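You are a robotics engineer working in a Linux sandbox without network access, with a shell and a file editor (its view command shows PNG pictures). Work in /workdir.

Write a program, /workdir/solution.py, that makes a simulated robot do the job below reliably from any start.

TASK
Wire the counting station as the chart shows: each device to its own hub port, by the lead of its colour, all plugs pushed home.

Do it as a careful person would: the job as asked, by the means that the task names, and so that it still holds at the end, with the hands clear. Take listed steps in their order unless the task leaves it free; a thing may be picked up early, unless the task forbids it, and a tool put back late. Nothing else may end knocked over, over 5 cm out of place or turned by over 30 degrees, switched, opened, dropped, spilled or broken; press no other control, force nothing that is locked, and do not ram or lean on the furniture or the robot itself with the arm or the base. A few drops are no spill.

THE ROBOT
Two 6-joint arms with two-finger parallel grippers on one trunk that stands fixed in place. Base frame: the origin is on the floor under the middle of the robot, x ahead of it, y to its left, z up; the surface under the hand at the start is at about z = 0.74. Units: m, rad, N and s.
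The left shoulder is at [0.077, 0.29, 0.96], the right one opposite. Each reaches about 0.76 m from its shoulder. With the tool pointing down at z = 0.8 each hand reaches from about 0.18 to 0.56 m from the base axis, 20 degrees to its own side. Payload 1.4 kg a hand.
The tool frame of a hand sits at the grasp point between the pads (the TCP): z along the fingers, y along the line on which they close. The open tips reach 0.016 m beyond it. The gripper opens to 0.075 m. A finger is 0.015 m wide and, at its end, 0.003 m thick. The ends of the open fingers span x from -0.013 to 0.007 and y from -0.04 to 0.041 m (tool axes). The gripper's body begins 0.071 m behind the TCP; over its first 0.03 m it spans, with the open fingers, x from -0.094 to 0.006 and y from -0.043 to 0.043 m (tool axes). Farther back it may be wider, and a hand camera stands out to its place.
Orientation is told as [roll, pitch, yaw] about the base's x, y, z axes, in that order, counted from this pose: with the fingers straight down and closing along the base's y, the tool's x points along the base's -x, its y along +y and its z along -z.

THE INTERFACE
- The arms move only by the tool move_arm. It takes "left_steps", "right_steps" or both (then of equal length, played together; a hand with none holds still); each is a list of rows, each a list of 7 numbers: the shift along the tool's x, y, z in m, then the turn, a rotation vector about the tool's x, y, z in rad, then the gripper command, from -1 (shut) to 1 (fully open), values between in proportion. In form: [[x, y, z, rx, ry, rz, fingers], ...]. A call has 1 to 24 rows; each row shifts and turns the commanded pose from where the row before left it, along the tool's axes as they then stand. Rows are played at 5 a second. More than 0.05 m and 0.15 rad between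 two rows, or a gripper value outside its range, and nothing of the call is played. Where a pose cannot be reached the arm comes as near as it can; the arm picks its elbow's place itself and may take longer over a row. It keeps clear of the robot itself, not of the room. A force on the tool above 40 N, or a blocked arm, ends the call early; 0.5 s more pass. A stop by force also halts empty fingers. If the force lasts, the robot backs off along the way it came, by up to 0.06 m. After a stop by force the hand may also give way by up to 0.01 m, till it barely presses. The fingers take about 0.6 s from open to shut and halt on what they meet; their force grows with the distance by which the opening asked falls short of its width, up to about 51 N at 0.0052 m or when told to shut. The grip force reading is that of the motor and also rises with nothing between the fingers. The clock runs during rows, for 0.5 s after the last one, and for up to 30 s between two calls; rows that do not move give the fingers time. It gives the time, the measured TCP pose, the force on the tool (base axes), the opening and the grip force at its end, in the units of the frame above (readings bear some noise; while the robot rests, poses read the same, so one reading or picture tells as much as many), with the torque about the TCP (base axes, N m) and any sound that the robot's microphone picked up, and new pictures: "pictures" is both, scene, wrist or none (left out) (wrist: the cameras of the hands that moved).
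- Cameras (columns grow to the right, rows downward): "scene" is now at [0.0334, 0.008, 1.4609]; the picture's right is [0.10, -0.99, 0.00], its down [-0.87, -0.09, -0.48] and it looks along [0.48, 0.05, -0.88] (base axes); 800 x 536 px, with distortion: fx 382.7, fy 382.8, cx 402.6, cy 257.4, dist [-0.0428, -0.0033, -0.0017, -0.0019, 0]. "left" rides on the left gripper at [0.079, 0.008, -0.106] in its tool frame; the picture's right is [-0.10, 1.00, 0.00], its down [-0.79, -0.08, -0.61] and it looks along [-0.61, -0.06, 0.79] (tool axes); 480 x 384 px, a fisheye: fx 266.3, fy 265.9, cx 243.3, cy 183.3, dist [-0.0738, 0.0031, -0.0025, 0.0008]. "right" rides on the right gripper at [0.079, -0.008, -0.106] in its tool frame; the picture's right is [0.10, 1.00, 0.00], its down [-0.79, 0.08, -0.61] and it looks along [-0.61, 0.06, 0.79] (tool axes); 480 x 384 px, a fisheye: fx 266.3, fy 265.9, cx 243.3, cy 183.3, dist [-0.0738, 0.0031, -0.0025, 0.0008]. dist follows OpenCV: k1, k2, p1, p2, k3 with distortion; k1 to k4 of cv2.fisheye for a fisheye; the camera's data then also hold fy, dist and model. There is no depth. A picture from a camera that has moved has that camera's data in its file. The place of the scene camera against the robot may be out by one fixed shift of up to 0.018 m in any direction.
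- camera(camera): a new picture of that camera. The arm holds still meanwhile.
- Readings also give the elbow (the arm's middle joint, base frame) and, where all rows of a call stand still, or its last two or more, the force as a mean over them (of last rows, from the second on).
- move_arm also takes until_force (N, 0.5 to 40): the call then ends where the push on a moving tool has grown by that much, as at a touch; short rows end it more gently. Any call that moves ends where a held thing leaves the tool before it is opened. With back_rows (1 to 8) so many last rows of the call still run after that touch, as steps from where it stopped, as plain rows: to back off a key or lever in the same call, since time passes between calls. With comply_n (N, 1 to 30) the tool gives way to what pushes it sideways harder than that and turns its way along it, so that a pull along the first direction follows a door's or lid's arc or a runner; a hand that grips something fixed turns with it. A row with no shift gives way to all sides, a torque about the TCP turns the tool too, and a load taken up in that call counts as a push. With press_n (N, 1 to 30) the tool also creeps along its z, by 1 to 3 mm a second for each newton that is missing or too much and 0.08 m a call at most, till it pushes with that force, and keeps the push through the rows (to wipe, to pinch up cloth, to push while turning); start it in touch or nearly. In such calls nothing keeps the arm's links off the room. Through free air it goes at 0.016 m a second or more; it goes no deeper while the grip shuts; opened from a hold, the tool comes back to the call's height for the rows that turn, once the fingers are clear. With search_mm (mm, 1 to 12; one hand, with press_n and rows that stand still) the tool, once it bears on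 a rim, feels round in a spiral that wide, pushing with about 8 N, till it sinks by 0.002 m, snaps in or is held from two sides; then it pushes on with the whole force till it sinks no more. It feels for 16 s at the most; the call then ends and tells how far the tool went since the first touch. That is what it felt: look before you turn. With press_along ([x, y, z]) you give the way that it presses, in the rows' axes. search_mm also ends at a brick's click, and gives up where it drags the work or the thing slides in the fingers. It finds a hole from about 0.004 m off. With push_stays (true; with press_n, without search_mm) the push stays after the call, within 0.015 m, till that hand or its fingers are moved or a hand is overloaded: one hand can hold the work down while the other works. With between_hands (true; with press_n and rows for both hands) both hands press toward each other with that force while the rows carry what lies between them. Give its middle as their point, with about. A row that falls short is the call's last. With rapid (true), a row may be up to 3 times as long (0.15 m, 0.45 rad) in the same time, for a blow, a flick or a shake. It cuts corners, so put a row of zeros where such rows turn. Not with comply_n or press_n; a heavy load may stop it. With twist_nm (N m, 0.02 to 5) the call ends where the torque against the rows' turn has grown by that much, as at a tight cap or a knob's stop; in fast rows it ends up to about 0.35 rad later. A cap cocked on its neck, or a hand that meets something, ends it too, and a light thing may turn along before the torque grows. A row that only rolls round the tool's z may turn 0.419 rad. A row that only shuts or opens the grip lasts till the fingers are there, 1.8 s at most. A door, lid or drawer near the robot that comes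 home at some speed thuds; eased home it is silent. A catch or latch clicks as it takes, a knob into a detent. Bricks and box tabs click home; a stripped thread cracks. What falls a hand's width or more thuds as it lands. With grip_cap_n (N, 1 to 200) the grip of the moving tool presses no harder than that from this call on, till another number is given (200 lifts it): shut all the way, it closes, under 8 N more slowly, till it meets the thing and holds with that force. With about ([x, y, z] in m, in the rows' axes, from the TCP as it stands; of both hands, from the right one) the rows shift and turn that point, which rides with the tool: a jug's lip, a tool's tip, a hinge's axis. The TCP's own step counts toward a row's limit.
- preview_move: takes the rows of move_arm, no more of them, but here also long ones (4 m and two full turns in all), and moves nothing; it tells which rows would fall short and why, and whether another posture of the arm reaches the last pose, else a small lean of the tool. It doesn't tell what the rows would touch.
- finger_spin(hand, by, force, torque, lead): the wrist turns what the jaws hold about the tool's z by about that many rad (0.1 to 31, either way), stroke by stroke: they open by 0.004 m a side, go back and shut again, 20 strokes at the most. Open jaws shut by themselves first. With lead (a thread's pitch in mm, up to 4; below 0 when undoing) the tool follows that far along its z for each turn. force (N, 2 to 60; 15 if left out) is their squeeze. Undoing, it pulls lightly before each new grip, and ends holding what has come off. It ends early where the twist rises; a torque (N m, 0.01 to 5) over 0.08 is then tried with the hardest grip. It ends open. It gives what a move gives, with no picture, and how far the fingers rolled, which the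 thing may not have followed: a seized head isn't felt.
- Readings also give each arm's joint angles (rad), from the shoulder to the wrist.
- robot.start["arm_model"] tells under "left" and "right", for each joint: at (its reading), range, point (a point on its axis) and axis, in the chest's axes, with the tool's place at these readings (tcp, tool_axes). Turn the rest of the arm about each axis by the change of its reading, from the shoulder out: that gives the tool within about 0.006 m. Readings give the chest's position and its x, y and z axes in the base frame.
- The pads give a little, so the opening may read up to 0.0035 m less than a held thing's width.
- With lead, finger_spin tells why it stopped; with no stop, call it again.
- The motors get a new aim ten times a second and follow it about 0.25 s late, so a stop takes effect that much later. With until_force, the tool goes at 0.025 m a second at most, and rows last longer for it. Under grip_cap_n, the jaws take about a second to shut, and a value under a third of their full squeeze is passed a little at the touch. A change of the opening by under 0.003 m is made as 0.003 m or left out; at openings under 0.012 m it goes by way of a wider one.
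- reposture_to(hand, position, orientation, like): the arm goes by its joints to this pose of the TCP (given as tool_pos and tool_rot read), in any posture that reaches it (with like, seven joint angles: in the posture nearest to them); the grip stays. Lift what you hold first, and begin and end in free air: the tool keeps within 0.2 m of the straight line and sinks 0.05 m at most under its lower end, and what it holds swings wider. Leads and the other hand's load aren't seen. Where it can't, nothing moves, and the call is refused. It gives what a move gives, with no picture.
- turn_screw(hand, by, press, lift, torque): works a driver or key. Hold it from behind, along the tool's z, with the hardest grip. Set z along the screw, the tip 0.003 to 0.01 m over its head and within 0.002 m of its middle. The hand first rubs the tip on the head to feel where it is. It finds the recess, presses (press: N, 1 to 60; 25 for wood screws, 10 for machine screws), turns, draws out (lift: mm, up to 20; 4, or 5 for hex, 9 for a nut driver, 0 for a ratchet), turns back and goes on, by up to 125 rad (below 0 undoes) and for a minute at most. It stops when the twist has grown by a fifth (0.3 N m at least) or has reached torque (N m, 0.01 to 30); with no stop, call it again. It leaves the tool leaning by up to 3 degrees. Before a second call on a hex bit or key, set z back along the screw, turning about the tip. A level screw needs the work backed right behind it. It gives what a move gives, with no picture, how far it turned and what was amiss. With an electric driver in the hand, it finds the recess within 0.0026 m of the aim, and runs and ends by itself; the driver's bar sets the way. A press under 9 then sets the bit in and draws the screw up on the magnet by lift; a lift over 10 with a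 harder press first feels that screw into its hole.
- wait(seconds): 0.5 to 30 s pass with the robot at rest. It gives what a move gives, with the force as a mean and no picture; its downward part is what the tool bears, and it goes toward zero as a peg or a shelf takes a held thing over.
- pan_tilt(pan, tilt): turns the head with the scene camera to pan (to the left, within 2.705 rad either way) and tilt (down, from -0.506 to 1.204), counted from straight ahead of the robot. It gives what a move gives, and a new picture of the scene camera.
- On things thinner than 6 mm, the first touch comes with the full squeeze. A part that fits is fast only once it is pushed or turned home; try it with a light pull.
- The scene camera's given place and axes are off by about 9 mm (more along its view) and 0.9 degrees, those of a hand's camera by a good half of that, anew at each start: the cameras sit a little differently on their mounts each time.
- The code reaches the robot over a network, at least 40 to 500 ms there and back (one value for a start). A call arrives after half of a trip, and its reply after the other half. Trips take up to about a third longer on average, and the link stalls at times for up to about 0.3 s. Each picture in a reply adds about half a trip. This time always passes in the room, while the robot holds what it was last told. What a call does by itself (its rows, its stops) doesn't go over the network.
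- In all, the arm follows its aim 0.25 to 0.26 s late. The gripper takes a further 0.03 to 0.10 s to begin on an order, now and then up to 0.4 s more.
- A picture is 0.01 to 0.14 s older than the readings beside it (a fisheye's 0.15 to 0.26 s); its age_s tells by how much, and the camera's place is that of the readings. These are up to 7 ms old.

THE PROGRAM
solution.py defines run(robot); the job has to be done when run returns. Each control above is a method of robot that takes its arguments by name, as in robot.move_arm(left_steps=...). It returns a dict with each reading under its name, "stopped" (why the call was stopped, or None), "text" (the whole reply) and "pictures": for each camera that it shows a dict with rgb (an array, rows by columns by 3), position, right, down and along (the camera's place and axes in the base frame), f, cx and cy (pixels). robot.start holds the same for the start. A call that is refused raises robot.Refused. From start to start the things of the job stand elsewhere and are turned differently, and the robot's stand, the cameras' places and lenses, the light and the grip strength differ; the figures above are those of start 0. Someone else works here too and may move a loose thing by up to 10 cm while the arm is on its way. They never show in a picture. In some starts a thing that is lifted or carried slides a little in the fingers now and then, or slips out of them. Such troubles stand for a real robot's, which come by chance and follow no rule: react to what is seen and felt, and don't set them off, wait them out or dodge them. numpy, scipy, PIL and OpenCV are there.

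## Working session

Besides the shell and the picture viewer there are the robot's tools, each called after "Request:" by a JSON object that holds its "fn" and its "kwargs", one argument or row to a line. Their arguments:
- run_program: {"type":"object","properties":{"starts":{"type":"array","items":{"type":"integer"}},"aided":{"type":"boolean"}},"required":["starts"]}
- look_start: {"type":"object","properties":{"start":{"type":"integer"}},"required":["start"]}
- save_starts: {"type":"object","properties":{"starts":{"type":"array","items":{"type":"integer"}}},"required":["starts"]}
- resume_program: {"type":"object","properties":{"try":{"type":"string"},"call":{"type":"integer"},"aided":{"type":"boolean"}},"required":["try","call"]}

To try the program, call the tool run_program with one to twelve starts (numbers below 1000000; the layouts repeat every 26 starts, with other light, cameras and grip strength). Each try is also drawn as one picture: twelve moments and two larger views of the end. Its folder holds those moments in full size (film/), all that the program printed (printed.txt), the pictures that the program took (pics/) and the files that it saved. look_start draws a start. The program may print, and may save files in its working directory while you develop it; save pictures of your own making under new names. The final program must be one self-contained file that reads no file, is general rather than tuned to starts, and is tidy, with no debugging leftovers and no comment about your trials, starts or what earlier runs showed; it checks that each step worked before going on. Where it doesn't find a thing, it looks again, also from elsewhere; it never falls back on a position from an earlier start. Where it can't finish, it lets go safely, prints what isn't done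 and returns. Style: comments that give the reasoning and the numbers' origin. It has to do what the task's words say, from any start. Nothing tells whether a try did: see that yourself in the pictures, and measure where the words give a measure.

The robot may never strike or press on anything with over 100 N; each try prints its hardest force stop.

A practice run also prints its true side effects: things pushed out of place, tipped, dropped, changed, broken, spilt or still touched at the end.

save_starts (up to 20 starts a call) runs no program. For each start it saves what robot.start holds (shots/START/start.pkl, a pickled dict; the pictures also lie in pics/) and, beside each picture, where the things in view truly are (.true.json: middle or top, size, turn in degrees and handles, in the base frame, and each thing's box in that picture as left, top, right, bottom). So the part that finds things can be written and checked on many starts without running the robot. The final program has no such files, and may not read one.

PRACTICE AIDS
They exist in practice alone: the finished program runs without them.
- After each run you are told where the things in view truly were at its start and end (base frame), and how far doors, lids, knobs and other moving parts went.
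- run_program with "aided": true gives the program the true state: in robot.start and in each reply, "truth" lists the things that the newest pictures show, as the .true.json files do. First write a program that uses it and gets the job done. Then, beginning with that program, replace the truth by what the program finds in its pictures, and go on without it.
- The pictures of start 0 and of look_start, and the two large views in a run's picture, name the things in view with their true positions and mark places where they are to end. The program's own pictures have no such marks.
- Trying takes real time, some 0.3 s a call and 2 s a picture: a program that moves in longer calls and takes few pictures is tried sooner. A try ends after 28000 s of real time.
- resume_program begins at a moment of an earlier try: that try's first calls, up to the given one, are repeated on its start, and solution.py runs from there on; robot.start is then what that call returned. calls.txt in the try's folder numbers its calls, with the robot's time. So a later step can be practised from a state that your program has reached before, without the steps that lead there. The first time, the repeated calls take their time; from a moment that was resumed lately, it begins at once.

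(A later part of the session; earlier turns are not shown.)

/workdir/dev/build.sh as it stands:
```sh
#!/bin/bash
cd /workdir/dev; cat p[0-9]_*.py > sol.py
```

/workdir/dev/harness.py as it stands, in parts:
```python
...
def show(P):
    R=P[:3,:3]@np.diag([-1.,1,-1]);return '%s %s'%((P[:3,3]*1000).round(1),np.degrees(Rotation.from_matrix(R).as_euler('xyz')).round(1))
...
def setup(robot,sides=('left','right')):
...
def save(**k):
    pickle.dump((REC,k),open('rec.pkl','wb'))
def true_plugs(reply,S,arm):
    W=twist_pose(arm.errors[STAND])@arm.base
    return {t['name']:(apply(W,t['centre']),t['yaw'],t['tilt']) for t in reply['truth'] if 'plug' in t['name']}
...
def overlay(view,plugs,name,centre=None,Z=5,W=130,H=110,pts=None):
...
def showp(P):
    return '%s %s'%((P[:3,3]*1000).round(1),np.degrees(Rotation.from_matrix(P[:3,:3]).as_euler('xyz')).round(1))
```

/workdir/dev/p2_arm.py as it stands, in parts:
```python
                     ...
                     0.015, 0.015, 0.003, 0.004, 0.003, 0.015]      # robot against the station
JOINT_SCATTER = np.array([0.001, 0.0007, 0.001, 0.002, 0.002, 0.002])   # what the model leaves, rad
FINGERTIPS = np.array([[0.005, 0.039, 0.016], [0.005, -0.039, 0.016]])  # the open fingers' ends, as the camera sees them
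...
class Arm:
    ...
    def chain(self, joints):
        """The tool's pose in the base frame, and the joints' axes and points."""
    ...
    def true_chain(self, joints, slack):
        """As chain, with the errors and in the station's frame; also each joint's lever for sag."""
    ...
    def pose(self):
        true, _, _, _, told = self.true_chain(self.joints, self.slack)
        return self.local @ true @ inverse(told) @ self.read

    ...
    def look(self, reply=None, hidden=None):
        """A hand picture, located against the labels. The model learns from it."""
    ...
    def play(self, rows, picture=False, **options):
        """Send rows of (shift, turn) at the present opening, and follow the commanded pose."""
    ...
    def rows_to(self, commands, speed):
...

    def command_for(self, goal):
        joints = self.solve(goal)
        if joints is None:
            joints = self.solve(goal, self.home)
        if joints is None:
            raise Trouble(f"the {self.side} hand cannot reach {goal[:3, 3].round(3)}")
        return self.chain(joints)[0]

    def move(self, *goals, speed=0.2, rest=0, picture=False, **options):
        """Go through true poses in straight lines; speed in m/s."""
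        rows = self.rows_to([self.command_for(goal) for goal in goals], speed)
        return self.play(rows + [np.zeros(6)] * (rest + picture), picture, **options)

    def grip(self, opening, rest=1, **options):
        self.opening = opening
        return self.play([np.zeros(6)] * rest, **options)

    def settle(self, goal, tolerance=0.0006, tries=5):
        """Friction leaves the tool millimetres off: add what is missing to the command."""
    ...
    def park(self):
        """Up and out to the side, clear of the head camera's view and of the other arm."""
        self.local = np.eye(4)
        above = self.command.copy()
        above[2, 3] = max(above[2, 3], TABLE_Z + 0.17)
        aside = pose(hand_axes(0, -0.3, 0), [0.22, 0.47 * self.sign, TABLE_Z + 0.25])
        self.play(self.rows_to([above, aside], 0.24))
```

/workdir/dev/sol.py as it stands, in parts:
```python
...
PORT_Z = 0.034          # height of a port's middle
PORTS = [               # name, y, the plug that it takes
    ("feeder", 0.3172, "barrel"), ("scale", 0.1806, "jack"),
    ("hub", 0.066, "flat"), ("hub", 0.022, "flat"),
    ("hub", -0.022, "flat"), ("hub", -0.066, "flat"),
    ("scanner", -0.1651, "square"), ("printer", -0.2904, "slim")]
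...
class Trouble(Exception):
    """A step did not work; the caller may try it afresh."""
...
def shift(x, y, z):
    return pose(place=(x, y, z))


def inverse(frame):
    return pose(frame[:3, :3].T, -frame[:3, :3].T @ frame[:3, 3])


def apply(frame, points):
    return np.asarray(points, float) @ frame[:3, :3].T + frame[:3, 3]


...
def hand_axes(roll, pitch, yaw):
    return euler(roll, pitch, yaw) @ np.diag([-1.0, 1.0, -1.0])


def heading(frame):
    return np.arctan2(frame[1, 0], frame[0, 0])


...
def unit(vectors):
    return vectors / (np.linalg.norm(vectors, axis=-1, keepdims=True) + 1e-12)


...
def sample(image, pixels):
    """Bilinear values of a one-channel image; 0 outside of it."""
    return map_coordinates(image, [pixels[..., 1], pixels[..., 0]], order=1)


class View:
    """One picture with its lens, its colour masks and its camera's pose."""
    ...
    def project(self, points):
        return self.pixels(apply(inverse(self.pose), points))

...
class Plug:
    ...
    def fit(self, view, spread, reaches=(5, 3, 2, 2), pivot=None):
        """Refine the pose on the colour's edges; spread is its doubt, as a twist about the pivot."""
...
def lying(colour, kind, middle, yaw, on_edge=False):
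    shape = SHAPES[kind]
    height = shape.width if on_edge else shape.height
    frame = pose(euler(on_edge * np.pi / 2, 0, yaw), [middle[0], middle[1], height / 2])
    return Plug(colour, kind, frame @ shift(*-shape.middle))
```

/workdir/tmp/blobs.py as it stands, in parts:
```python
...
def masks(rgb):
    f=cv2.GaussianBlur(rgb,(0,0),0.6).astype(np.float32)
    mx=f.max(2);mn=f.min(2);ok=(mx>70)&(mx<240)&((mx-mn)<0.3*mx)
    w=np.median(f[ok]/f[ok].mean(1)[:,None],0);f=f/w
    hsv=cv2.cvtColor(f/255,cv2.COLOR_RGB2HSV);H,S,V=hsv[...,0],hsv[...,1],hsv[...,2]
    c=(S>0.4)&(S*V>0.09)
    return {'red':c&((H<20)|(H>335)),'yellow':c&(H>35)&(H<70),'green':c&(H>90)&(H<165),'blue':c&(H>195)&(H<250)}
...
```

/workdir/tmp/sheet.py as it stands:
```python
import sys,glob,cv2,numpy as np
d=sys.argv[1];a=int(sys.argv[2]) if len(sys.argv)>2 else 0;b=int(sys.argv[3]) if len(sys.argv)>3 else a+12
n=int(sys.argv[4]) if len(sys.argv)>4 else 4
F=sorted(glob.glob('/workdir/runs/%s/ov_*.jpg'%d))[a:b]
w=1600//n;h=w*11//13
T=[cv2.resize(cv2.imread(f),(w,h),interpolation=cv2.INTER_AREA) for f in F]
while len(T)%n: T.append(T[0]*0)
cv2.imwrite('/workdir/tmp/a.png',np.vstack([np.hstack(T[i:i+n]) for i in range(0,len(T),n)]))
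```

View /workdir/tmp/a.png

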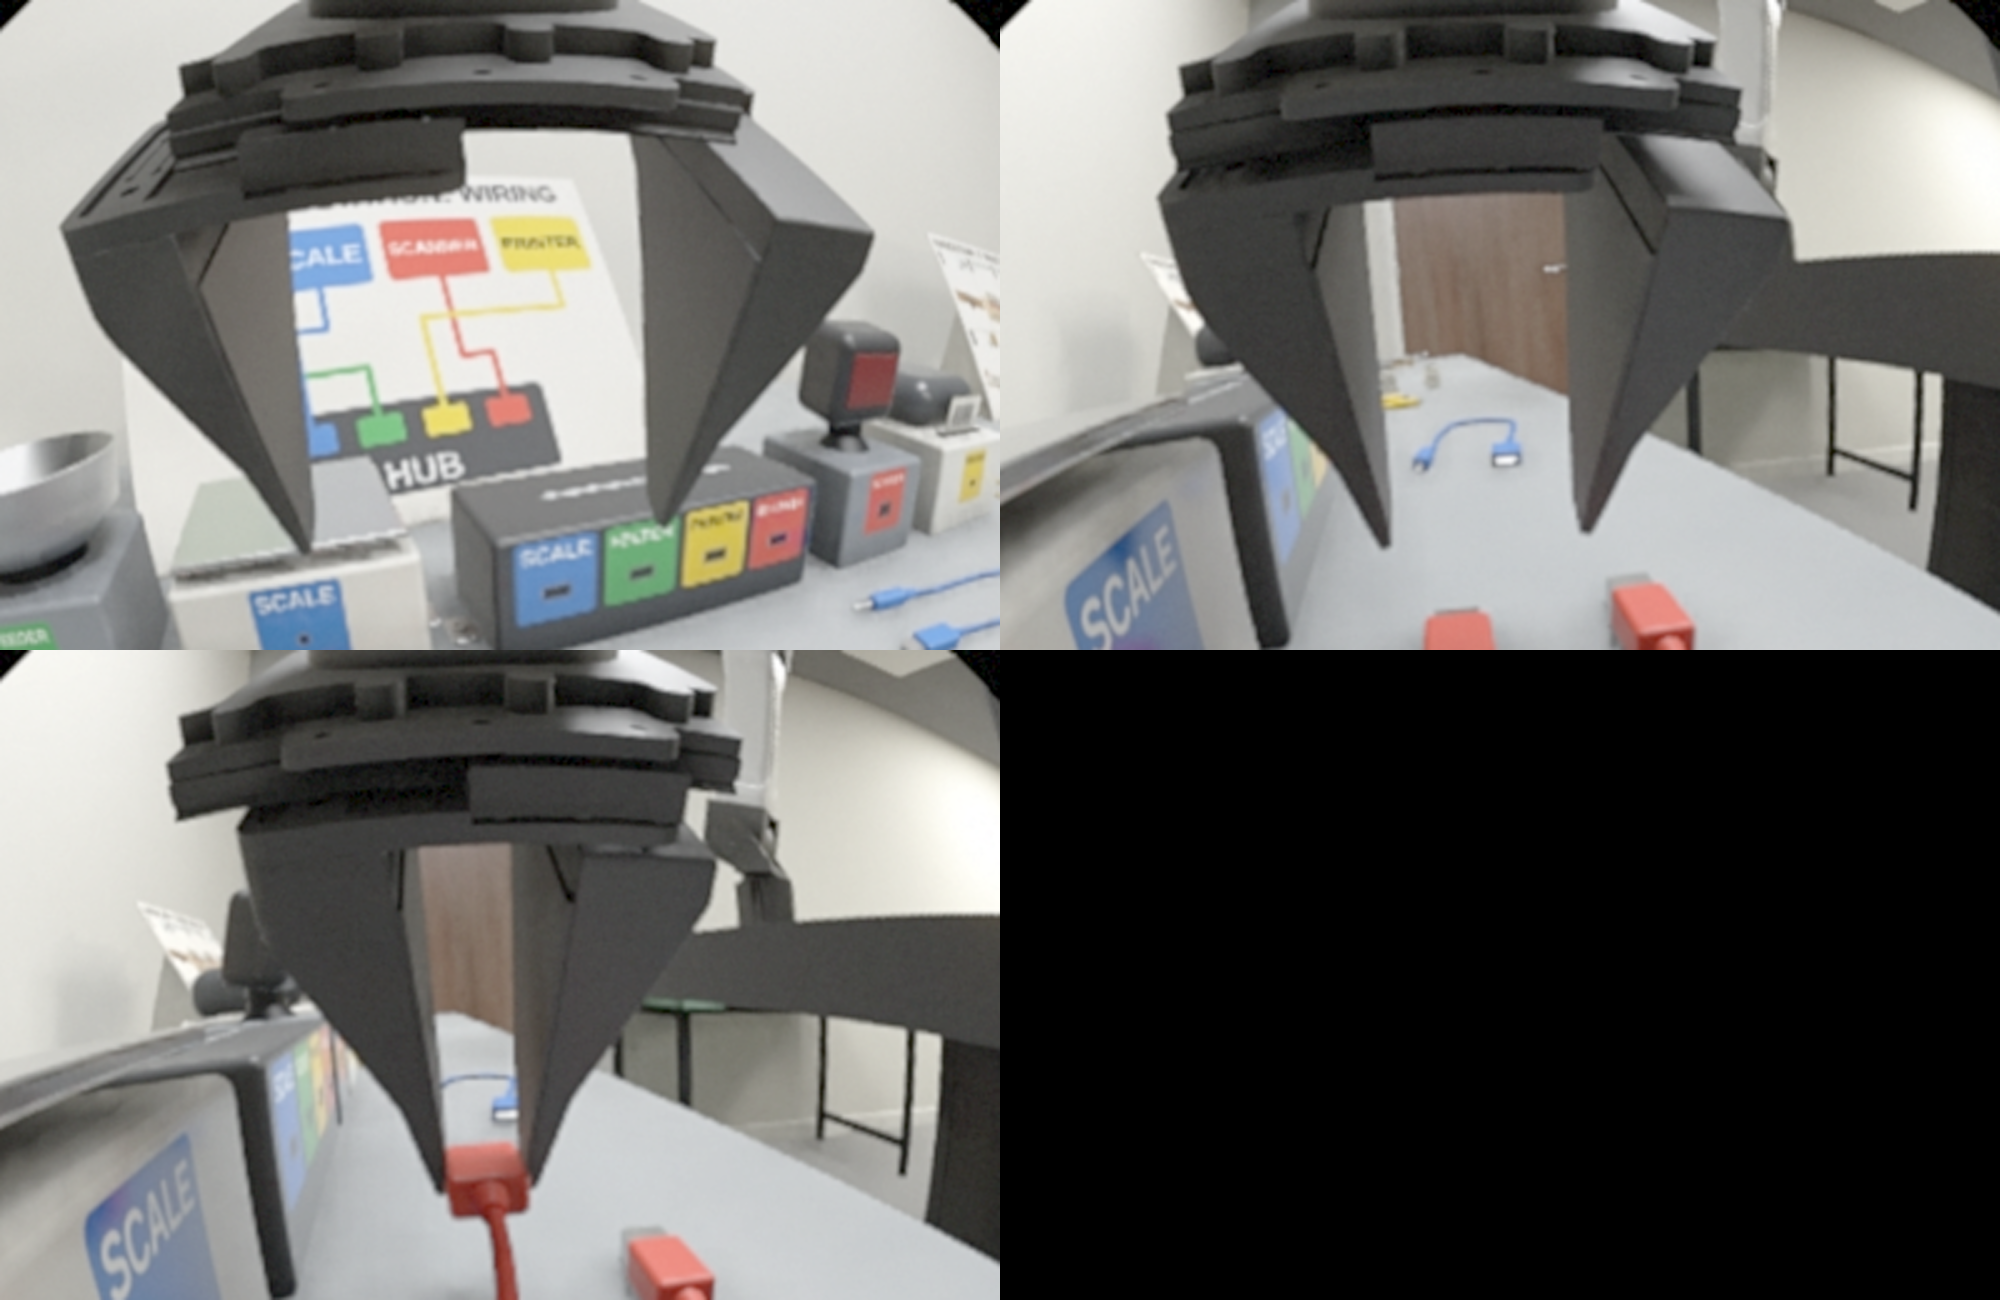

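```bash
cd /workdir; python3 - <<'EOF'
import sys,pickle; sys.path.insert(0,'/workdir/dev')
from sol import *
from scipy.optimize import least_squares
REC,k=pickle.load(open('runs/009_start3/rec.pkl','rb'))
v=View(REC[37]['pic']);v.pose=REC[37]['mount']
def px(u,w): return np.array([479-((u+.5)/2.5-.5+40),383-((w+.5)/2.5-.5)])
W=[0.075,0.04,0.0157]
for name,s,P in (('R outer',-1,[(873,233),(789,222),(714,212)]),('R outer2',-1,[(865,268),(782,258),(708,250)]),('L outer',1,[(62,228),(160,200),(240,176)]),('L outer2',1,[(93,328),(188,302),(262,283)]),('Lknee',1,[None,(327,465),(400,458)]),('Rknee',-1,[(727,435),(622,440),(568,455)]),('R inner',-1,[(785,222),(668,208),(583,204)]),('Rtip',-1,[(665,522),(586,535),(533,538)]),('Ltip',1,[(305,552),(384,547),(440,543)]),('Rfront',-1,[(632,135),(565,192),(513,195)])):
    def res(x):
        return np.concatenate([v.project([x[0],s*(w/2+x[1]),x[2]])-px(*p) for w,p in zip(W,P) if p])
    r=least_squares(res,[0,0.01,-0.03]);print(name,(r.x*1000).round(1),abs(r.fun).max().round(1))
EOF
```

```text
R outer [  7.7  24.1 -64. ] 0.8
R outer2 [  8.8  23.9 -57.9] 0.8
L outer [  4.5  24.2 -71.1] 1.5
L outer2 [  6.6  23.8 -53.9] 2.5
Lknee [ 13.6   6.8 -23. ] 0.2
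Rknee [ 12.2   4.4 -21.2] 3.8
R inner [ 11.    3.8 -65.8] 1.2
Rtip [ 6.9  1.7 12.4] 1.4
Ltip [ 5.3  2.  14.1] 0.1
Rfront [-64.5   5.5 -37.3] 16.2
```

```bash
cd /workdir; ls runs/009_start3/film; python3 - <<'EOF'
import cv2,glob,numpy as np
F=sorted(glob.glob('runs/009_start3/film/*'))
T=[cv2.imread(f) for f in F];print([t.shape for t in T])
EOF
```

```text
00_0s.png
01_10s.png
02_23s.png
03_36s.png
04_42s.png
05_54s.png
06_70s.png
07_94s.png
08_100s.png
09_113s.png
10_127s.png
11_156s.png
[(400, 640, 3), (400, 640, 3), (400, 640, 3), (400, 640, 3), (400, 640, 3), (400, 640, 3), (400, 640, 3), (400, 640, 3), (400, 640, 3), (400, 640, 3), (400, 640, 3), (400, 640, 3)]
```

View /workdir/runs/009_start3/film.png

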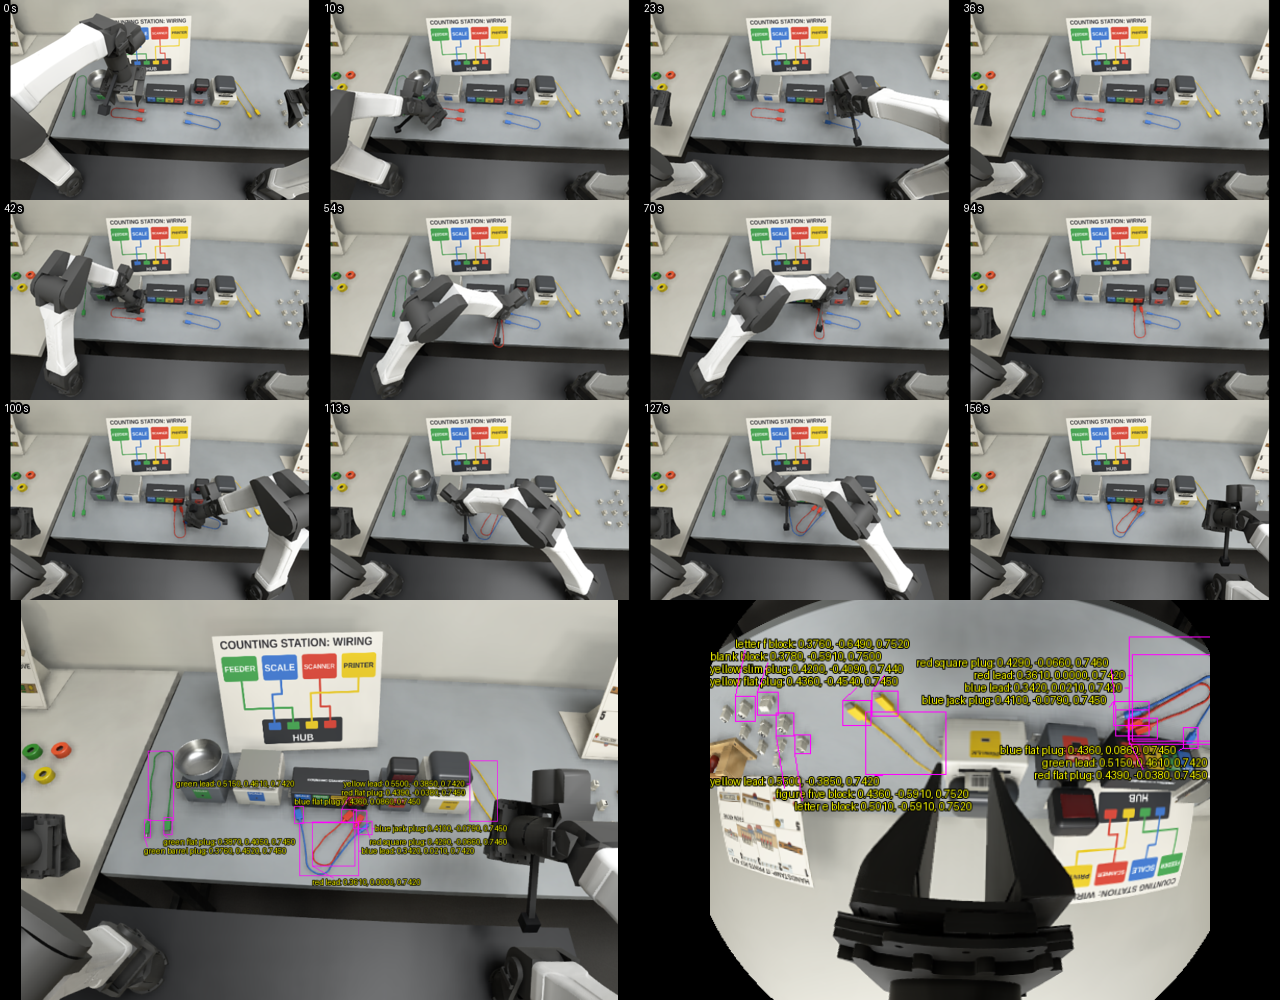

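```bash
cd /workdir; python3 - <<'EOF'
s=open('dev/p2_arm.py').read()
s=s.replace('''    def command_for(self, goal):
''','''    def command_for(self, goal, push=None):
        """The pose to command; push is a force and its point in the tool, for which the joints are wound up."""
''')
s=s.replace('''        return self.chain(joints)[0]

''','''        if push is not None:
            tool, axes, points, _, _ = self.true_chain(joints, self.slack)
            joints = joints + np.cross(axes, apply(tool, push[1]) - points) @ push[0] / STIFFNESS
        return self.chain(joints)[0]

''')
s=s.replace('''JOINT_SCATTER =''','''STIFFNESS = np.array([80, 80, 80, 10, 10, 10])      # N m for each rad that a joint trails its command
JOINT_SCATTER =''')
open('dev/p2_arm.py','w').write(s)
EOF
dev/build.sh; cat > solution.py <<'EOF'
import sys; sys.path.insert(0,'/workdir/dev')
from harness import *
import harness
PITCH=-0.6
def coarse(v,p,R=18):
    bb=None
    pts=np.r_[p.shape.body[::3]*[0.9,.8,.8]+[-.0014,0,0],p.shape.cone*[1,.5,.5]]
    for dx in np.arange(-R,R+1,1.5):
        for dy in np.arange(-R,R+1,1.5):
            q=shift(dx/1000,dy/1000,0)@p.frame
            s=sample(v.masks[p.colour],v.project(apply(q,pts))).sum()
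            if bb is None or s>bb[0]: bb=(s,q)
    p.frame=bb[1]
def pick(a,robot,S,name,y0,reverse=False):
    r=robot.camera(camera='scene');c,yaw,_=true_plugs(r,S,a)[name]
    yaw=np.radians(yaw+90)-heading(S.frame)
    if np.cos(yaw-np.radians(y0))<0: yaw+=np.pi
    col,kind,_=name.split();p=lying(col,kind,c,yaw)
    def grasp(p):
        R=hand_axes(0,PITCH,heading(p.frame)+np.pi*reverse);tip=apply(p.frame,[-0.014 if reverse else -0.019,0,0]);tip[2]=0.001
        return pose(R,tip-R@[0.005,0,0.016])
    a.opening=p.shape.width+0.013
    G=grasp(p);vv=a.look(a.move(shift(0,0,0.1)@G,shift(0,0,0.03)@G,picture=True));coarse(vv,p);p.fit(vv,[.005,.005,.001,.01,.01,.1],(6,4,3,2,2));print('plug',showp(p.frame),p.match)
    G=grasp(p);a.move(shift(0,0,0.012)@G,speed=0.1);a.settle(shift(0,0,0.012)@G,0.0015,2);vv=a.look();p.fit(vv,[.003,.003,.001,.01,.01,.1]);print('plug',showp(p.frame),p.match)
    G=grasp(p);print('G',show(G));a.move(shift(0,0,-0.002)@G,speed=0.04);vv=a.look();p.fit(vv,[.003,.003,.001,.01,.01,.1]);print('plug',showp(p.frame),p.match);overlay(vv,[p],'down')
    a.grip(0,rest=3)
    held=inverse(a.pose)@p.frame;print('held',showp(held))
    e=Rotation.from_matrix(held[:3,:3]);x=held[:3,0]*[1,0,1];x=unit(x);y=np.array([0,np.sign(held[1,1]),0]);held=pose(np.c_[x,y,np.cross(x,y)],held[:3,3]*[1,0,1])
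    vv=a.look(a.move(shift(0,0,0.03)@G,speed=0.08,picture=True));p.frame=a.pose@held;p.fit(vv,[.001,.001,.001,.02,.02,.02]);overlay(vv,[p],'lift');held=inverse(a.pose)@p.frame;print('held',showp(held),p.match)
    return p,held
def insert(a,p,held,port):
    T=shift(0,PORTS[port][1],PORT_Z);L=p.shape.tip
    tip=apply(held,[L,0,0]);H=inverse(held)
    vv=a.look(a.move(shift(-0.045,0.033*a.sign,0.0)@T@H,speed=0.1,picture=True));p.frame=a.pose@held;p.fit(vv,[.001,.001,.001,.02,.02,.02]);overlay(vv,[p],'measure');held=inverse(a.pose)@p.frame;print('held',showp(held),p.match)
    H=inverse(held);off=np.zeros(3)
    at=lambda d,f=0:a.command_for(shift(*(off+[d-L,0,0]))@T@H,(np.array([f,0,0]),apply(held,[L,0,0])))
    def where(): 
        p.frame=a.pose@held;return apply(p.frame,[L,0,0])-T[:3,3]
    vv=a.look(a.play(a.rows_to([at(-0.02),at(-0.006)],0.05)+[np.zeros(6)],True));e=where();print('standoff',(e*1000).round(1));off[1:]-=0.7*e[1:]
    for k in range(8):
        a.play(a.rows_to([at(-0.012)],0.08)+a.rows_to([at(-0.012)],0.08)[:0])
        r=a.play(a.rows_to([at(-0.002),at(0.004,1)],0.015)+[np.zeros(6)],True);vv=a.look(r);e=where();print('peck',k,(e*1000).round(1),showp(p.frame));overlay(vv,[p],'peck',pts=apply(T,[[0,y*.0065,z*.00275] for y in (1,-1) for z in (1,-1)]))
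        if e[0]>0.0025: break
        off[1:]-=0.7*e[1:]
    else:
        a.play(a.rows_to([at(-0.03)],0.05));return
    for d,f in ((L,1),(L,3),(L,6),(L,9),(L,12),(L,16),(L,20),(L,24),(L,0),(L,-3),(L,0)):
        r=a.play(a.rows_to([at(d,f)],0.04)+[np.zeros(6)],True);vv=a.look(r);e=where();print('push',f,(e*1000).round(1),showp(p.frame))
    overlay(vv,[p],'home?')
    r=a.grip(p.shape.width+0.008,picture=True,rest=2);vv=a.look(r);p.frame=T;overlay(vv,[p],'open')
    vv=a.look(a.move(shift(-0.01,0,0.03)@a.pose,speed=0.05,picture=True));overlay(vv,[p],'up')
    a.move(shift(-0.03,0,0.06)@a.pose)
def run(robot):
  try:
    harness.VERB=False
    arms,S,v=setup(robot)
    harness.VERB=True
    for h,name,y0,port in (('left','red flat plug',-90,5),('right','red square plug',0,6)):
        a=arms[h];p,held=pick(a,robot,S,name,y0);insert(a,p,held,port);a.park()
    robot.camera(camera='scene')
  finally:
    save(start={k:v for k,v in robot.start.items() if k!='pictures'})
EOF
```

```text
(no output)
```

Request:
{"fn": "run_program", "kwargs": {
  "starts": [3],
  "aided": true
}}

```text
start 3: the program crashed; ended at 93 s after 46 calls; force stops 0; side effects: count red lead a is still touched; picture: runs/011_start3/film.png
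truly, at the start (base frame, m): green lead middle [0.515, 0.461, 0.742]; green flat plug middle [0.387, 0.405, 0.745], turned 104.0 degrees; green barrel plug middle [0.376, 0.452, 0.745], turned 104.0 degrees; blue lead middle [0.372, -0.198, 0.742]; blue flat plug middle [0.365, -0.103, 0.745], turned -10.0 degrees; blue jack plug middle [0.413, -0.11, 0.745], turned -10.0 degrees; red lead middle [0.398, 0.213, 0.742]; red flat plug middle [0.415, 0.123, 0.745], turned 176.0 degrees; red square plug middle [0.367, 0.125, 0.746], turned 176.0 degrees; yellow lead middle [0.55, -0.385, 0.742]; yellow flat plug middle [0.436, -0.454, 0.745], turned 111.0 degrees; yellow slim plug middle [0.42, -0.409, 0.744], turned 111.0 degrees; blank block middle [0.378, -0.591, 0.75], turned -13.0 degrees; figure five block middle [0.436, -0.591, 0.752], turned -84.0 degrees; letter f block middle [0.376, -0.649, 0.752], turned -78.0 degrees; letter r block middle [0.439, -0.644, 0.752], turned -76.0 degrees
truly, at the end (base frame, m): green lead middle [0.515, 0.461, 0.742]; green flat plug middle [0.387, 0.405, 0.745], turned 104.0 degrees; green barrel plug middle [0.376, 0.452, 0.745], turned 104.0 degrees; blue lead middle [0.372, -0.198, 0.742]; blue flat plug middle [0.365, -0.103, 0.745], turned -10.0 degrees; blue jack plug middle [0.413, -0.11, 0.745], turned -10.0 degrees; red lead middle [0.156, 0.486, 0.872]; red flat plug middle [0.221, 0.479, 0.976], turned -92.0 degrees; red square plug middle [0.157, 0.467, 0.716], turned 110.0 degrees; yellow lead middle [0.55, -0.385, 0.742]; yellow flat plug middle [0.436, -0.454, 0.745], turned 111.0 degrees; yellow slim plug middle [0.42, -0.409, 0.744], turned 111.0 degrees; blank block middle [0.378, -0.591, 0.75],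 turned -13.0 degrees; letter f block middle [0.376, -0.649, 0.752], turned -78.0 degrees; figure five block middle [0.436, -0.591, 0.752], turned -84.0 degrees; letter r block middle [0.439, -0.644, 0.752], turned -76.0 degrees
] F [ 0.4  0.2 -0.1] w 0.0157 
  75.6 l [-31.7 -65.3  48.6] [  1.  -34.4  -0.5] lag [-8.7  0.8 -1.7] F [-1.8  0.7 -0.7] w 0.0157 
  look 54 left marks 280 local [ 0.2 -0.2 -0.   1.3  1.2  1.6]
peck 4 [-0.1  0.2  0.4] [ -9.1 -65.8  34.4] [ 0.   0.3 -0.3]
  76.9 l [-41.9 -58.   42.7] [  1.5 -34.2   0. ] lag [ 0.2  4.1 -4. ] F [-1.1  2.2  0. ] w 0.0157 
  79.5 l [-31.8 -64.6  48.8] [  0.9 -34.4  -0.7] lag [-8.8  1.7 -1.2] F [-2.7  0.4 -0.3] w 0.0157 
  look 57 left marks 278 local [-0.1 -0.   0.1  1.   0.5  1.2]
peck 5 [0.1 1.1 0.7] [ -8.9 -64.9  34.7] [ 0.   0.3 -0.4]
  80.8 l [-42.4 -59.3  42.4] [  1.2 -33.8  -0.2] lag [-0.4  3.6 -3.8] F [ 1.1 -0.9 -0.4] w 0.0157 
  83.4 l [-31.6 -66.   48.6] [  0.7 -34.6  -0.2] lag [-8.6  1.  -1.1] F [-0.9  1.4  0.3] w 0.0157 
  look 60 left marks 279 local [ 0.1 -0.2 -0.1  1.2  0.9  1.2]
peck 6 [-0.2 -0.5  0.5] [ -9.2 -66.5  34.5] [-0.2  0.2 -0.2]
  84.7 l [-42.4 -59.4  41.6] [  1.4 -33.9  -0.5] lag [-0.3  3.1 -4.2] F [ 0.9 -0.7 -0.3] w 0.0157 
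  87.2 l [-31.6 -65.6  48.6] [  0.8 -34.5  -0.5] lag [-8.6  1.1 -0.7] F [-1.1  0.3  0.4] w 0.0157 
  look 63 left marks 279 local [ 0.2 -0.2 -0.   1.   0.9  1.4]
peck 7 [-0.1 -0.1  0.3] [ -9.1 -66.1  34.3] [-0.1  0.2 -0.5]
  88.9 l [-58.6 -59.8  44.9] [  1.1 -34.2   0.1] lag [ 1.4  2.7 -0.8] F [ 0.9 -2.3 -1.2] w 0.0157 
  92.6 l [-242.6  468.6  254.3] [  2.8 -18.7  -2.6] lag [ 1.4 -0.9 -0.3] F [-0.3 -1.3 -0.9] w 0.0157 
Traceback (most recent call last):
  File "solution.py", line 59, in run
    a=arms[h];p,held=pick(a,robot,S,name,y0);insert(a,p,held,port);a.park()
                     ~~~~^^^^^^^^^^^^^^^^^^^
  File "solution.py", line 23, in pick
    G=grasp(p);vv=a.look(a.move(shift(0,0,0.1)@G,shift(0,0,0.03)@G,picture=True));coarse(vv,p);p.fit(vv,[.005,.005,.001,.01,.01,.1],(6,4,3,2,2));print('plug',showp(p.frame),p.match)
                         ~~~~~~^^^^^^^^^^^^^^^^^^^^^^^^^^^^^^^^^^^^^^^^^^^^^^^^^
  File "/workdir/dev/sol.py", line 531, in move
    rows = self.rows_to([self.command_for(goal) for goal in goals], speed)
                         ~~~~~~~~~~~~~~~~^^^^^^
  File "/workdir/dev/sol.py", line 523, in command_for
    raise Trouble(f"the {self.side} hand cannot reach {goal[:3, 3].round(3)}")
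sol.Trouble: the right hand cannot reach [-0.327  0.512  0.117]
```

```bash
cd /workdir; grep -v "^left_\|^right_\|^chest\|^head\|joints allow" runs/011_start3/printed.txt | cut -c1-160 | head -44; python3 tmp/sheet.py 011_start3 0 6 3
```

```text
tips [[[312.3, 163.7]], [[175.4, 172.8], [175.6, 173.0]]] None
[-0.2   0.15 -0.43 -2.65 -0.26 -1.97  0.    0.78 -0.    0.9   5.17 -0.05  0.14] [-1.  -4.3 -2.5  3.1 -4.  -2.5  0.4 -5.7  1.3  2.2  0.5  5.7]
tips [[[314.1, 165.4], [314.0, 165.3]], [[176.5, 153.3], [176.6, 153.9]]] [[314.00546281 165.35220529]
 [176.55635017 153.58641274]]
[ 0.2  -0.08  0.54 -0.16  2.57  0.47  0.    0.93  0.43  2.72  5.77  0.06  0.16] [-0.3 -1.  -3.4  2.6 -2.6 -3.  13.8  1.1  5.  -4.2  1.   7.4]
  40.9 l [-51.9 126.1  50. ] [  0.6 -34.4 -93.7] lag [2.4 2.8 2.9] F [ 0.5 -0.6 -0.9] w 0.0294 
  look 26 left marks 58 local [-0.2 -0.3  0.2  0.9 -0.7  1.2]
plug [-47.  100.1   4.4] [ -0.1  -0.2 -94.4] 0.8628255519265744
  42.2 l [-48.4 124.6  29.4] [ -0.1 -34.4 -94.6] lag [-2.8  1.9  0.3] F [-1.8 -0.1  0.4] w 0.0294 
  43.2 l [-43.5 123.1  28.8] [  0.2 -34.4 -94.8] lag [-0.4  0.8  0.3] F [-0.4 -0.1 -0.4] w 0.0294 
  44.1 l [-43.7 123.2  29.1] [ -0.  -34.4 -94.3] lag [0.7 0.2 0.3] F [ 0.8  0.5 -0.1] w 0.0294 
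  look 30 left marks 36 local [-0.3  0.3  0.5 -0.6 -0.6  2.3]
plug [-46.9  99.2   3.6] [ -0.1  -0.5 -94.3] 0.812935874375797
G [-45.2 123.   17. ] [  0.  -34.4 -94.3]
  45.8 l [-44.1 122.9  18.2] [  0.3 -34.4 -94.5] lag [ 0.7 -0.8  3.1] F [0.3 0.3 0.1] w 0.0294 
  look 32 left marks 37 local [-1.2  0.1  0.5 -0.1 -1.8  3.3]
plug [-46.8  98.5   3.2] [ -0.3  -0.3 -94.2] 0.9401819250209676
  47.7 l [-44.4 122.2  18.2] [  0.4 -34.5 -94.6] lag [ 0.7 -0.6  2.2] F [-0.3  0.4  0. ] w 0.0157  left_mean force=[0.27, -0.03, 0.94] right_mean force=[-0.22, 
held [-11.1  -0.6  25.8] [179.5 -34.2 179.7]
  49.1 l [-49.  123.6  42.9] [ -0.2 -34.4 -94.3] lag [-3.5  1.3 -4.1] F [ 0.4 -0.3 -1.3] w 0.0157 
  look 35 left marks 43 local [ 0.2  0.1  0.2 -0.3 -0.4 -0.7]
held [-11.9  -0.2  24.8] [ 179.9  -34.  -179.9] 0.8286493305853768
  54.0 l [-67.  -30.1  48.9] [ -0.4 -34.    0.6] lag [0.5 1.5 0.9] F [-0.6  1.7  0.7] w 0.0157 
  look 37 left marks 310 local [-0.1 -0.4  0.1  2.8  0.6  1.5]
held [-10.6  -0.5  24.5] [ 179.   -34.7 -179.6] 0.8134642145233512
  56.3 l [-39.6 -67.1  49.6] [  0.5 -34.7  -0.2] lag [-2.  -1.3  1.4] F [ 0.1  0.1 -0.2] w 0.0157 
  look 39 left marks 278 local [ 0.9 -1.7 -1.   5.4  2.4  4.9]
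standoff [-9.6 -3.3  1.8]
  57.4 l [-45.4 -65.   44.6] [  1.  -34.3  -0.7] lag [-1.7 -1.5 -2.2] F [-0.1  0.7 -0.2] w 0.0157 
  60.2 l [-32.7 -65.5  47.9] [  0.9 -34.4  -0.6] lag [-9.8  0.3 -2.1] F [-2.4  2.5  0.8] w 0.0157 
  look 42 left marks 275 local [ 0.1 -0.1 -0.5  1.5  1.5  1. ]
peck 0 [-0.4  1.7 -0.2] [ -9.4 -64.3  33.9] [ 0.   0.4 -0.2]
  61.5 l [-42.2 -60.8  42.6] [  1.3 -34.1   0.1] lag [-0.   2.3 -4.3] F [ 1.4 -0.4 -0.2] w 0.0157 
  64.0 l [-32.2 -67.2  48.4] [  0.7 -34.5  -0.6] lag [-9.3 -0.2 -1.8] F [-1.9  1.5  0. ] w 0.0157 
  look 45 left marks 279 local [ 0.3 -0.2 -0.1  1.5  1.3  1.9]
peck 1 [-0.7 -2.  -0.3] [ -9.7 -67.9  33.8] [-0.1  0.3 -0.6]
  65.3 l [-40.6 -57.5  43.4] [  1.3 -34.2  -0.1] lag [ 1.5  4.1 -3.6] F [-0.1 -0.4 -0.7] w 0.0157 
  67.9 l [-31.7 -65.   48.3] [  0.8 -34.4  -0.6] lag [-8.8  0.6 -2.1] F [-1.4  0.8 -1.3] w 0.0157 
  look 48 left marks 275 local [ 0.2 -0.2  0.1  1.2  0.9  2. ]
peck 2 [ 0.1  0.5 -0.1] [ -8.9 -65.5  34. ] [-0.   0.3 -0.5]
  69.2 l [-42.7 -59.4  43.4] [  1.2 -34.1  -0.1] lag [-0.6  2.6 -3.7] F [ 0.   1.1 -0.6] w 0.0157 
  71.8 l [-32.1 -65.4  48.5] [  0.7 -34.2  -0.5] lag [-9.2  0.6 -1.9] F [-1.   0.4  0.2] w 0.0157 
  look 51 left marks 277 local [ 0.2 -0.1  0.   1.1  1.2  1.8]
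peck 3 [-0.7  0.2  0.2] [ -9.7 -65.8  34.3] [-0.1  0.6 -0.4]
```

View /workdir/tmp/a.png

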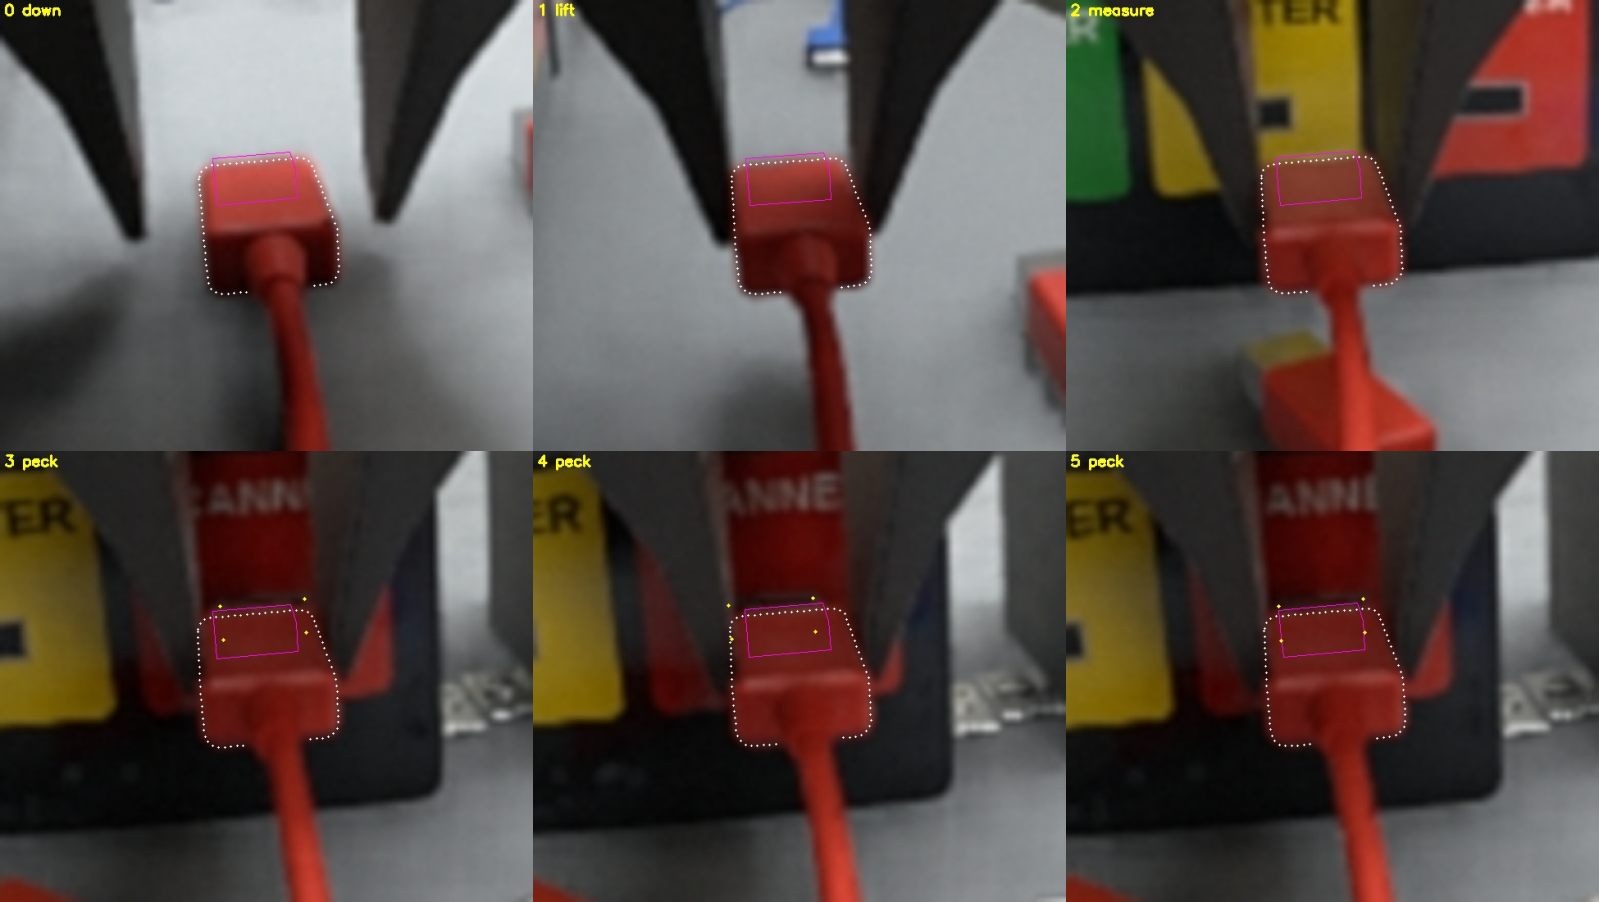

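```bash
cd /workdir; python3 - <<'EOF'
s=open('solution.py').read()
s=s.replace("if e[0]>0.0025: break","if e[0]>0.0025 or abs(e[1:]).max()<0.0006: break")
s=s.replace("        a.play(a.rows_to([at(-0.03)],0.05));return","        raise Trouble('no')")
s=s.replace("    for d,f in ((L,1),(L,3),","    for d,f in ((0.004,2),(0.004,3.5),(0.004,5),(L,5),")
open('solution.py','w').write(s)
EOF
```

```text
(no output)
```

Request:
{"fn": "run_program", "kwargs": {
  "starts": [3],
  "aided": true
}}

```text
start 3: the program crashed; ended at 156 s after 76 calls; force stops 0; side effects: count red lead b is still touched; picture: runs/012_start3/film.png
truly, at the start (base frame, m): green lead middle [0.515, 0.461, 0.742]; green flat plug middle [0.387, 0.405, 0.745], turned 104.0 degrees; green barrel plug middle [0.376, 0.452, 0.745], turned 104.0 degrees; blue lead middle [0.372, -0.198, 0.742]; blue flat plug middle [0.365, -0.103, 0.745], turned -10.0 degrees; blue jack plug middle [0.413, -0.11, 0.745], turned -10.0 degrees; red lead middle [0.398, 0.213, 0.742]; red flat plug middle [0.415, 0.123, 0.745], turned 176.0 degrees; red square plug middle [0.367, 0.125, 0.746], turned 176.0 degrees; yellow lead middle [0.55, -0.385, 0.742]; yellow flat plug middle [0.436, -0.454, 0.745], turned 111.0 degrees; yellow slim plug middle [0.42, -0.409, 0.744], turned 111.0 degrees; blank block middle [0.378, -0.591, 0.75], turned -13.0 degrees; figure five block middle [0.436, -0.591, 0.752], turned -84.0 degrees; letter f block middle [0.376, -0.649, 0.752], turned -78.0 degrees; letter r block middle [0.439, -0.644, 0.752], turned -76.0 degrees
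truly, at the end (base frame, m): green lead middle [0.515, 0.461, 0.742]; green flat plug middle [0.387, 0.405, 0.745], turned 104.0 degrees; green barrel plug middle [0.376, 0.452, 0.745], turned 104.0 degrees; blue lead middle [0.372, -0.198, 0.742]; blue flat plug middle [0.365, -0.104, 0.745], turned -10.0 degrees; blue jack plug middle [0.413, -0.11, 0.745], turned -10.0 degrees; red lead middle [0.363, -0.15, 0.759]; red flat plug middle [0.43, -0.206, 0.75], turned -136.0 degrees; red square plug middle [0.448, -0.155, 0.775], turned -90.0 degrees; yellow lead middle [0.55, -0.385, 0.742]; yellow flat plug middle [0.436, -0.454, 0.745], turned 111.0 degrees; yellow slim plug middle [0.42, -0.409, 0.744], turned 111.0 degrees; wiring chart middle [0.742, 0.1, 0.873], turned -84.0 degrees
.9] lag [-62.8  -9.1 -46.5] F [-11.    0.5   1.8] w 0.0137  stops so far=3
  look 113 right marks 247 local [ 2.   0.3 -0.2 -1.3  5.9 -2.9]
push 9 [ 9.   0.7 -0.6] [  -4.  -164.5   33.7] [-0.2  1.2  0.4]
  141.3 r [ -26.4 -165.4   49.1] [  0.9 -35.   -0.9] lag [-79.8 -10.6 -66. ] F [-13.8   0.9   2.9] w 0.0137  stops so far=3
  look 115 right marks 245 local [ 3.1  0.5 -0.7 -1.9  9.1 -4.7]
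push 12 [ 9.1  0.6 -0.4] [  -3.9 -164.6   33.8] [-0.1  1.1  0.4]
  143.9 r [ -27.1 -164.5   47.4] [  1.2 -34.8  -0.8] lag [-101.5  -10.4  -95.3] F [ 0.9  0.7 -0.3] w 0.0137 stopped in row 6 (right hand): the arm was blocked; the commanded pose is now the measured one heard=snap stops so far=4 stopped in row 6 (right hand)=the arm was blocked; the commanded pose is now the measured one
  look 117 right marks 239 local [-1.  -0.3  0.4  0.7 -2.8  3.3]
push 16 [13.6  0.6 -0.5] [   0.6 -164.5   33.6] [0.4 0.5 0.1]
  149.9 r [ -23.1 -166.1   48.3] [  1.9 -36.7  -2. ] lag [-117.9  -11.2 -123.2] F [ 2.2  0.1 -3.4] w 0.0137 stopped in row 23 (right hand): the arm was blocked; the commanded pose is now the measured one stops so far=5 stopped in row 23 (right hand)=the arm was blocked; the commanded pose is now the measured one
  look 119 right marks 240 local [-0.6  0.4  0.3 -0.6 -1.8  0.9]
push 20 [13.7  0.5 -0.3] [   0.7 -164.6   33.6] [ 0.7 -0.7 -0. ]
  156.1 r [ -23.8 -164.7   48.3] [  2.3 -37.1  -2. ] lag [-123.8   -8.9 -142.3] F [ 2.3  0.7 -4.5] w 0.0137 stopped in row 24 (right hand): the arm was blocked; the commanded pose is now the measured one stops so far=6 stopped in row 24 (right hand)=the arm was blocked; the commanded pose is now the measured one
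Traceback (most recent call last):
  File "solution.py", line 59, in run
    a=arms[h];p,held=pick(a,robot,S,name,y0);insert(a,p,held,port);a.park()
                                             ~~~~~~^^^^^^^^^^^^^^^
  File "solution.py", line 48, in insert
    r=a.play(a.rows_to([at(d,f)],0.04)+[np.zeros(6)],True);vv=a.look(r);e=where();print('push',f,(e*1000).round(1),showp(p.frame))
                                                              ~~~~~~^^^
  File "/workdir/dev/sol.py", line 413, in look
    view = View(reply["pictures"][self.side])
                ~~~~~~~~~~~~~~~~~^^^^^^^^^^^
KeyError: 'right'
```

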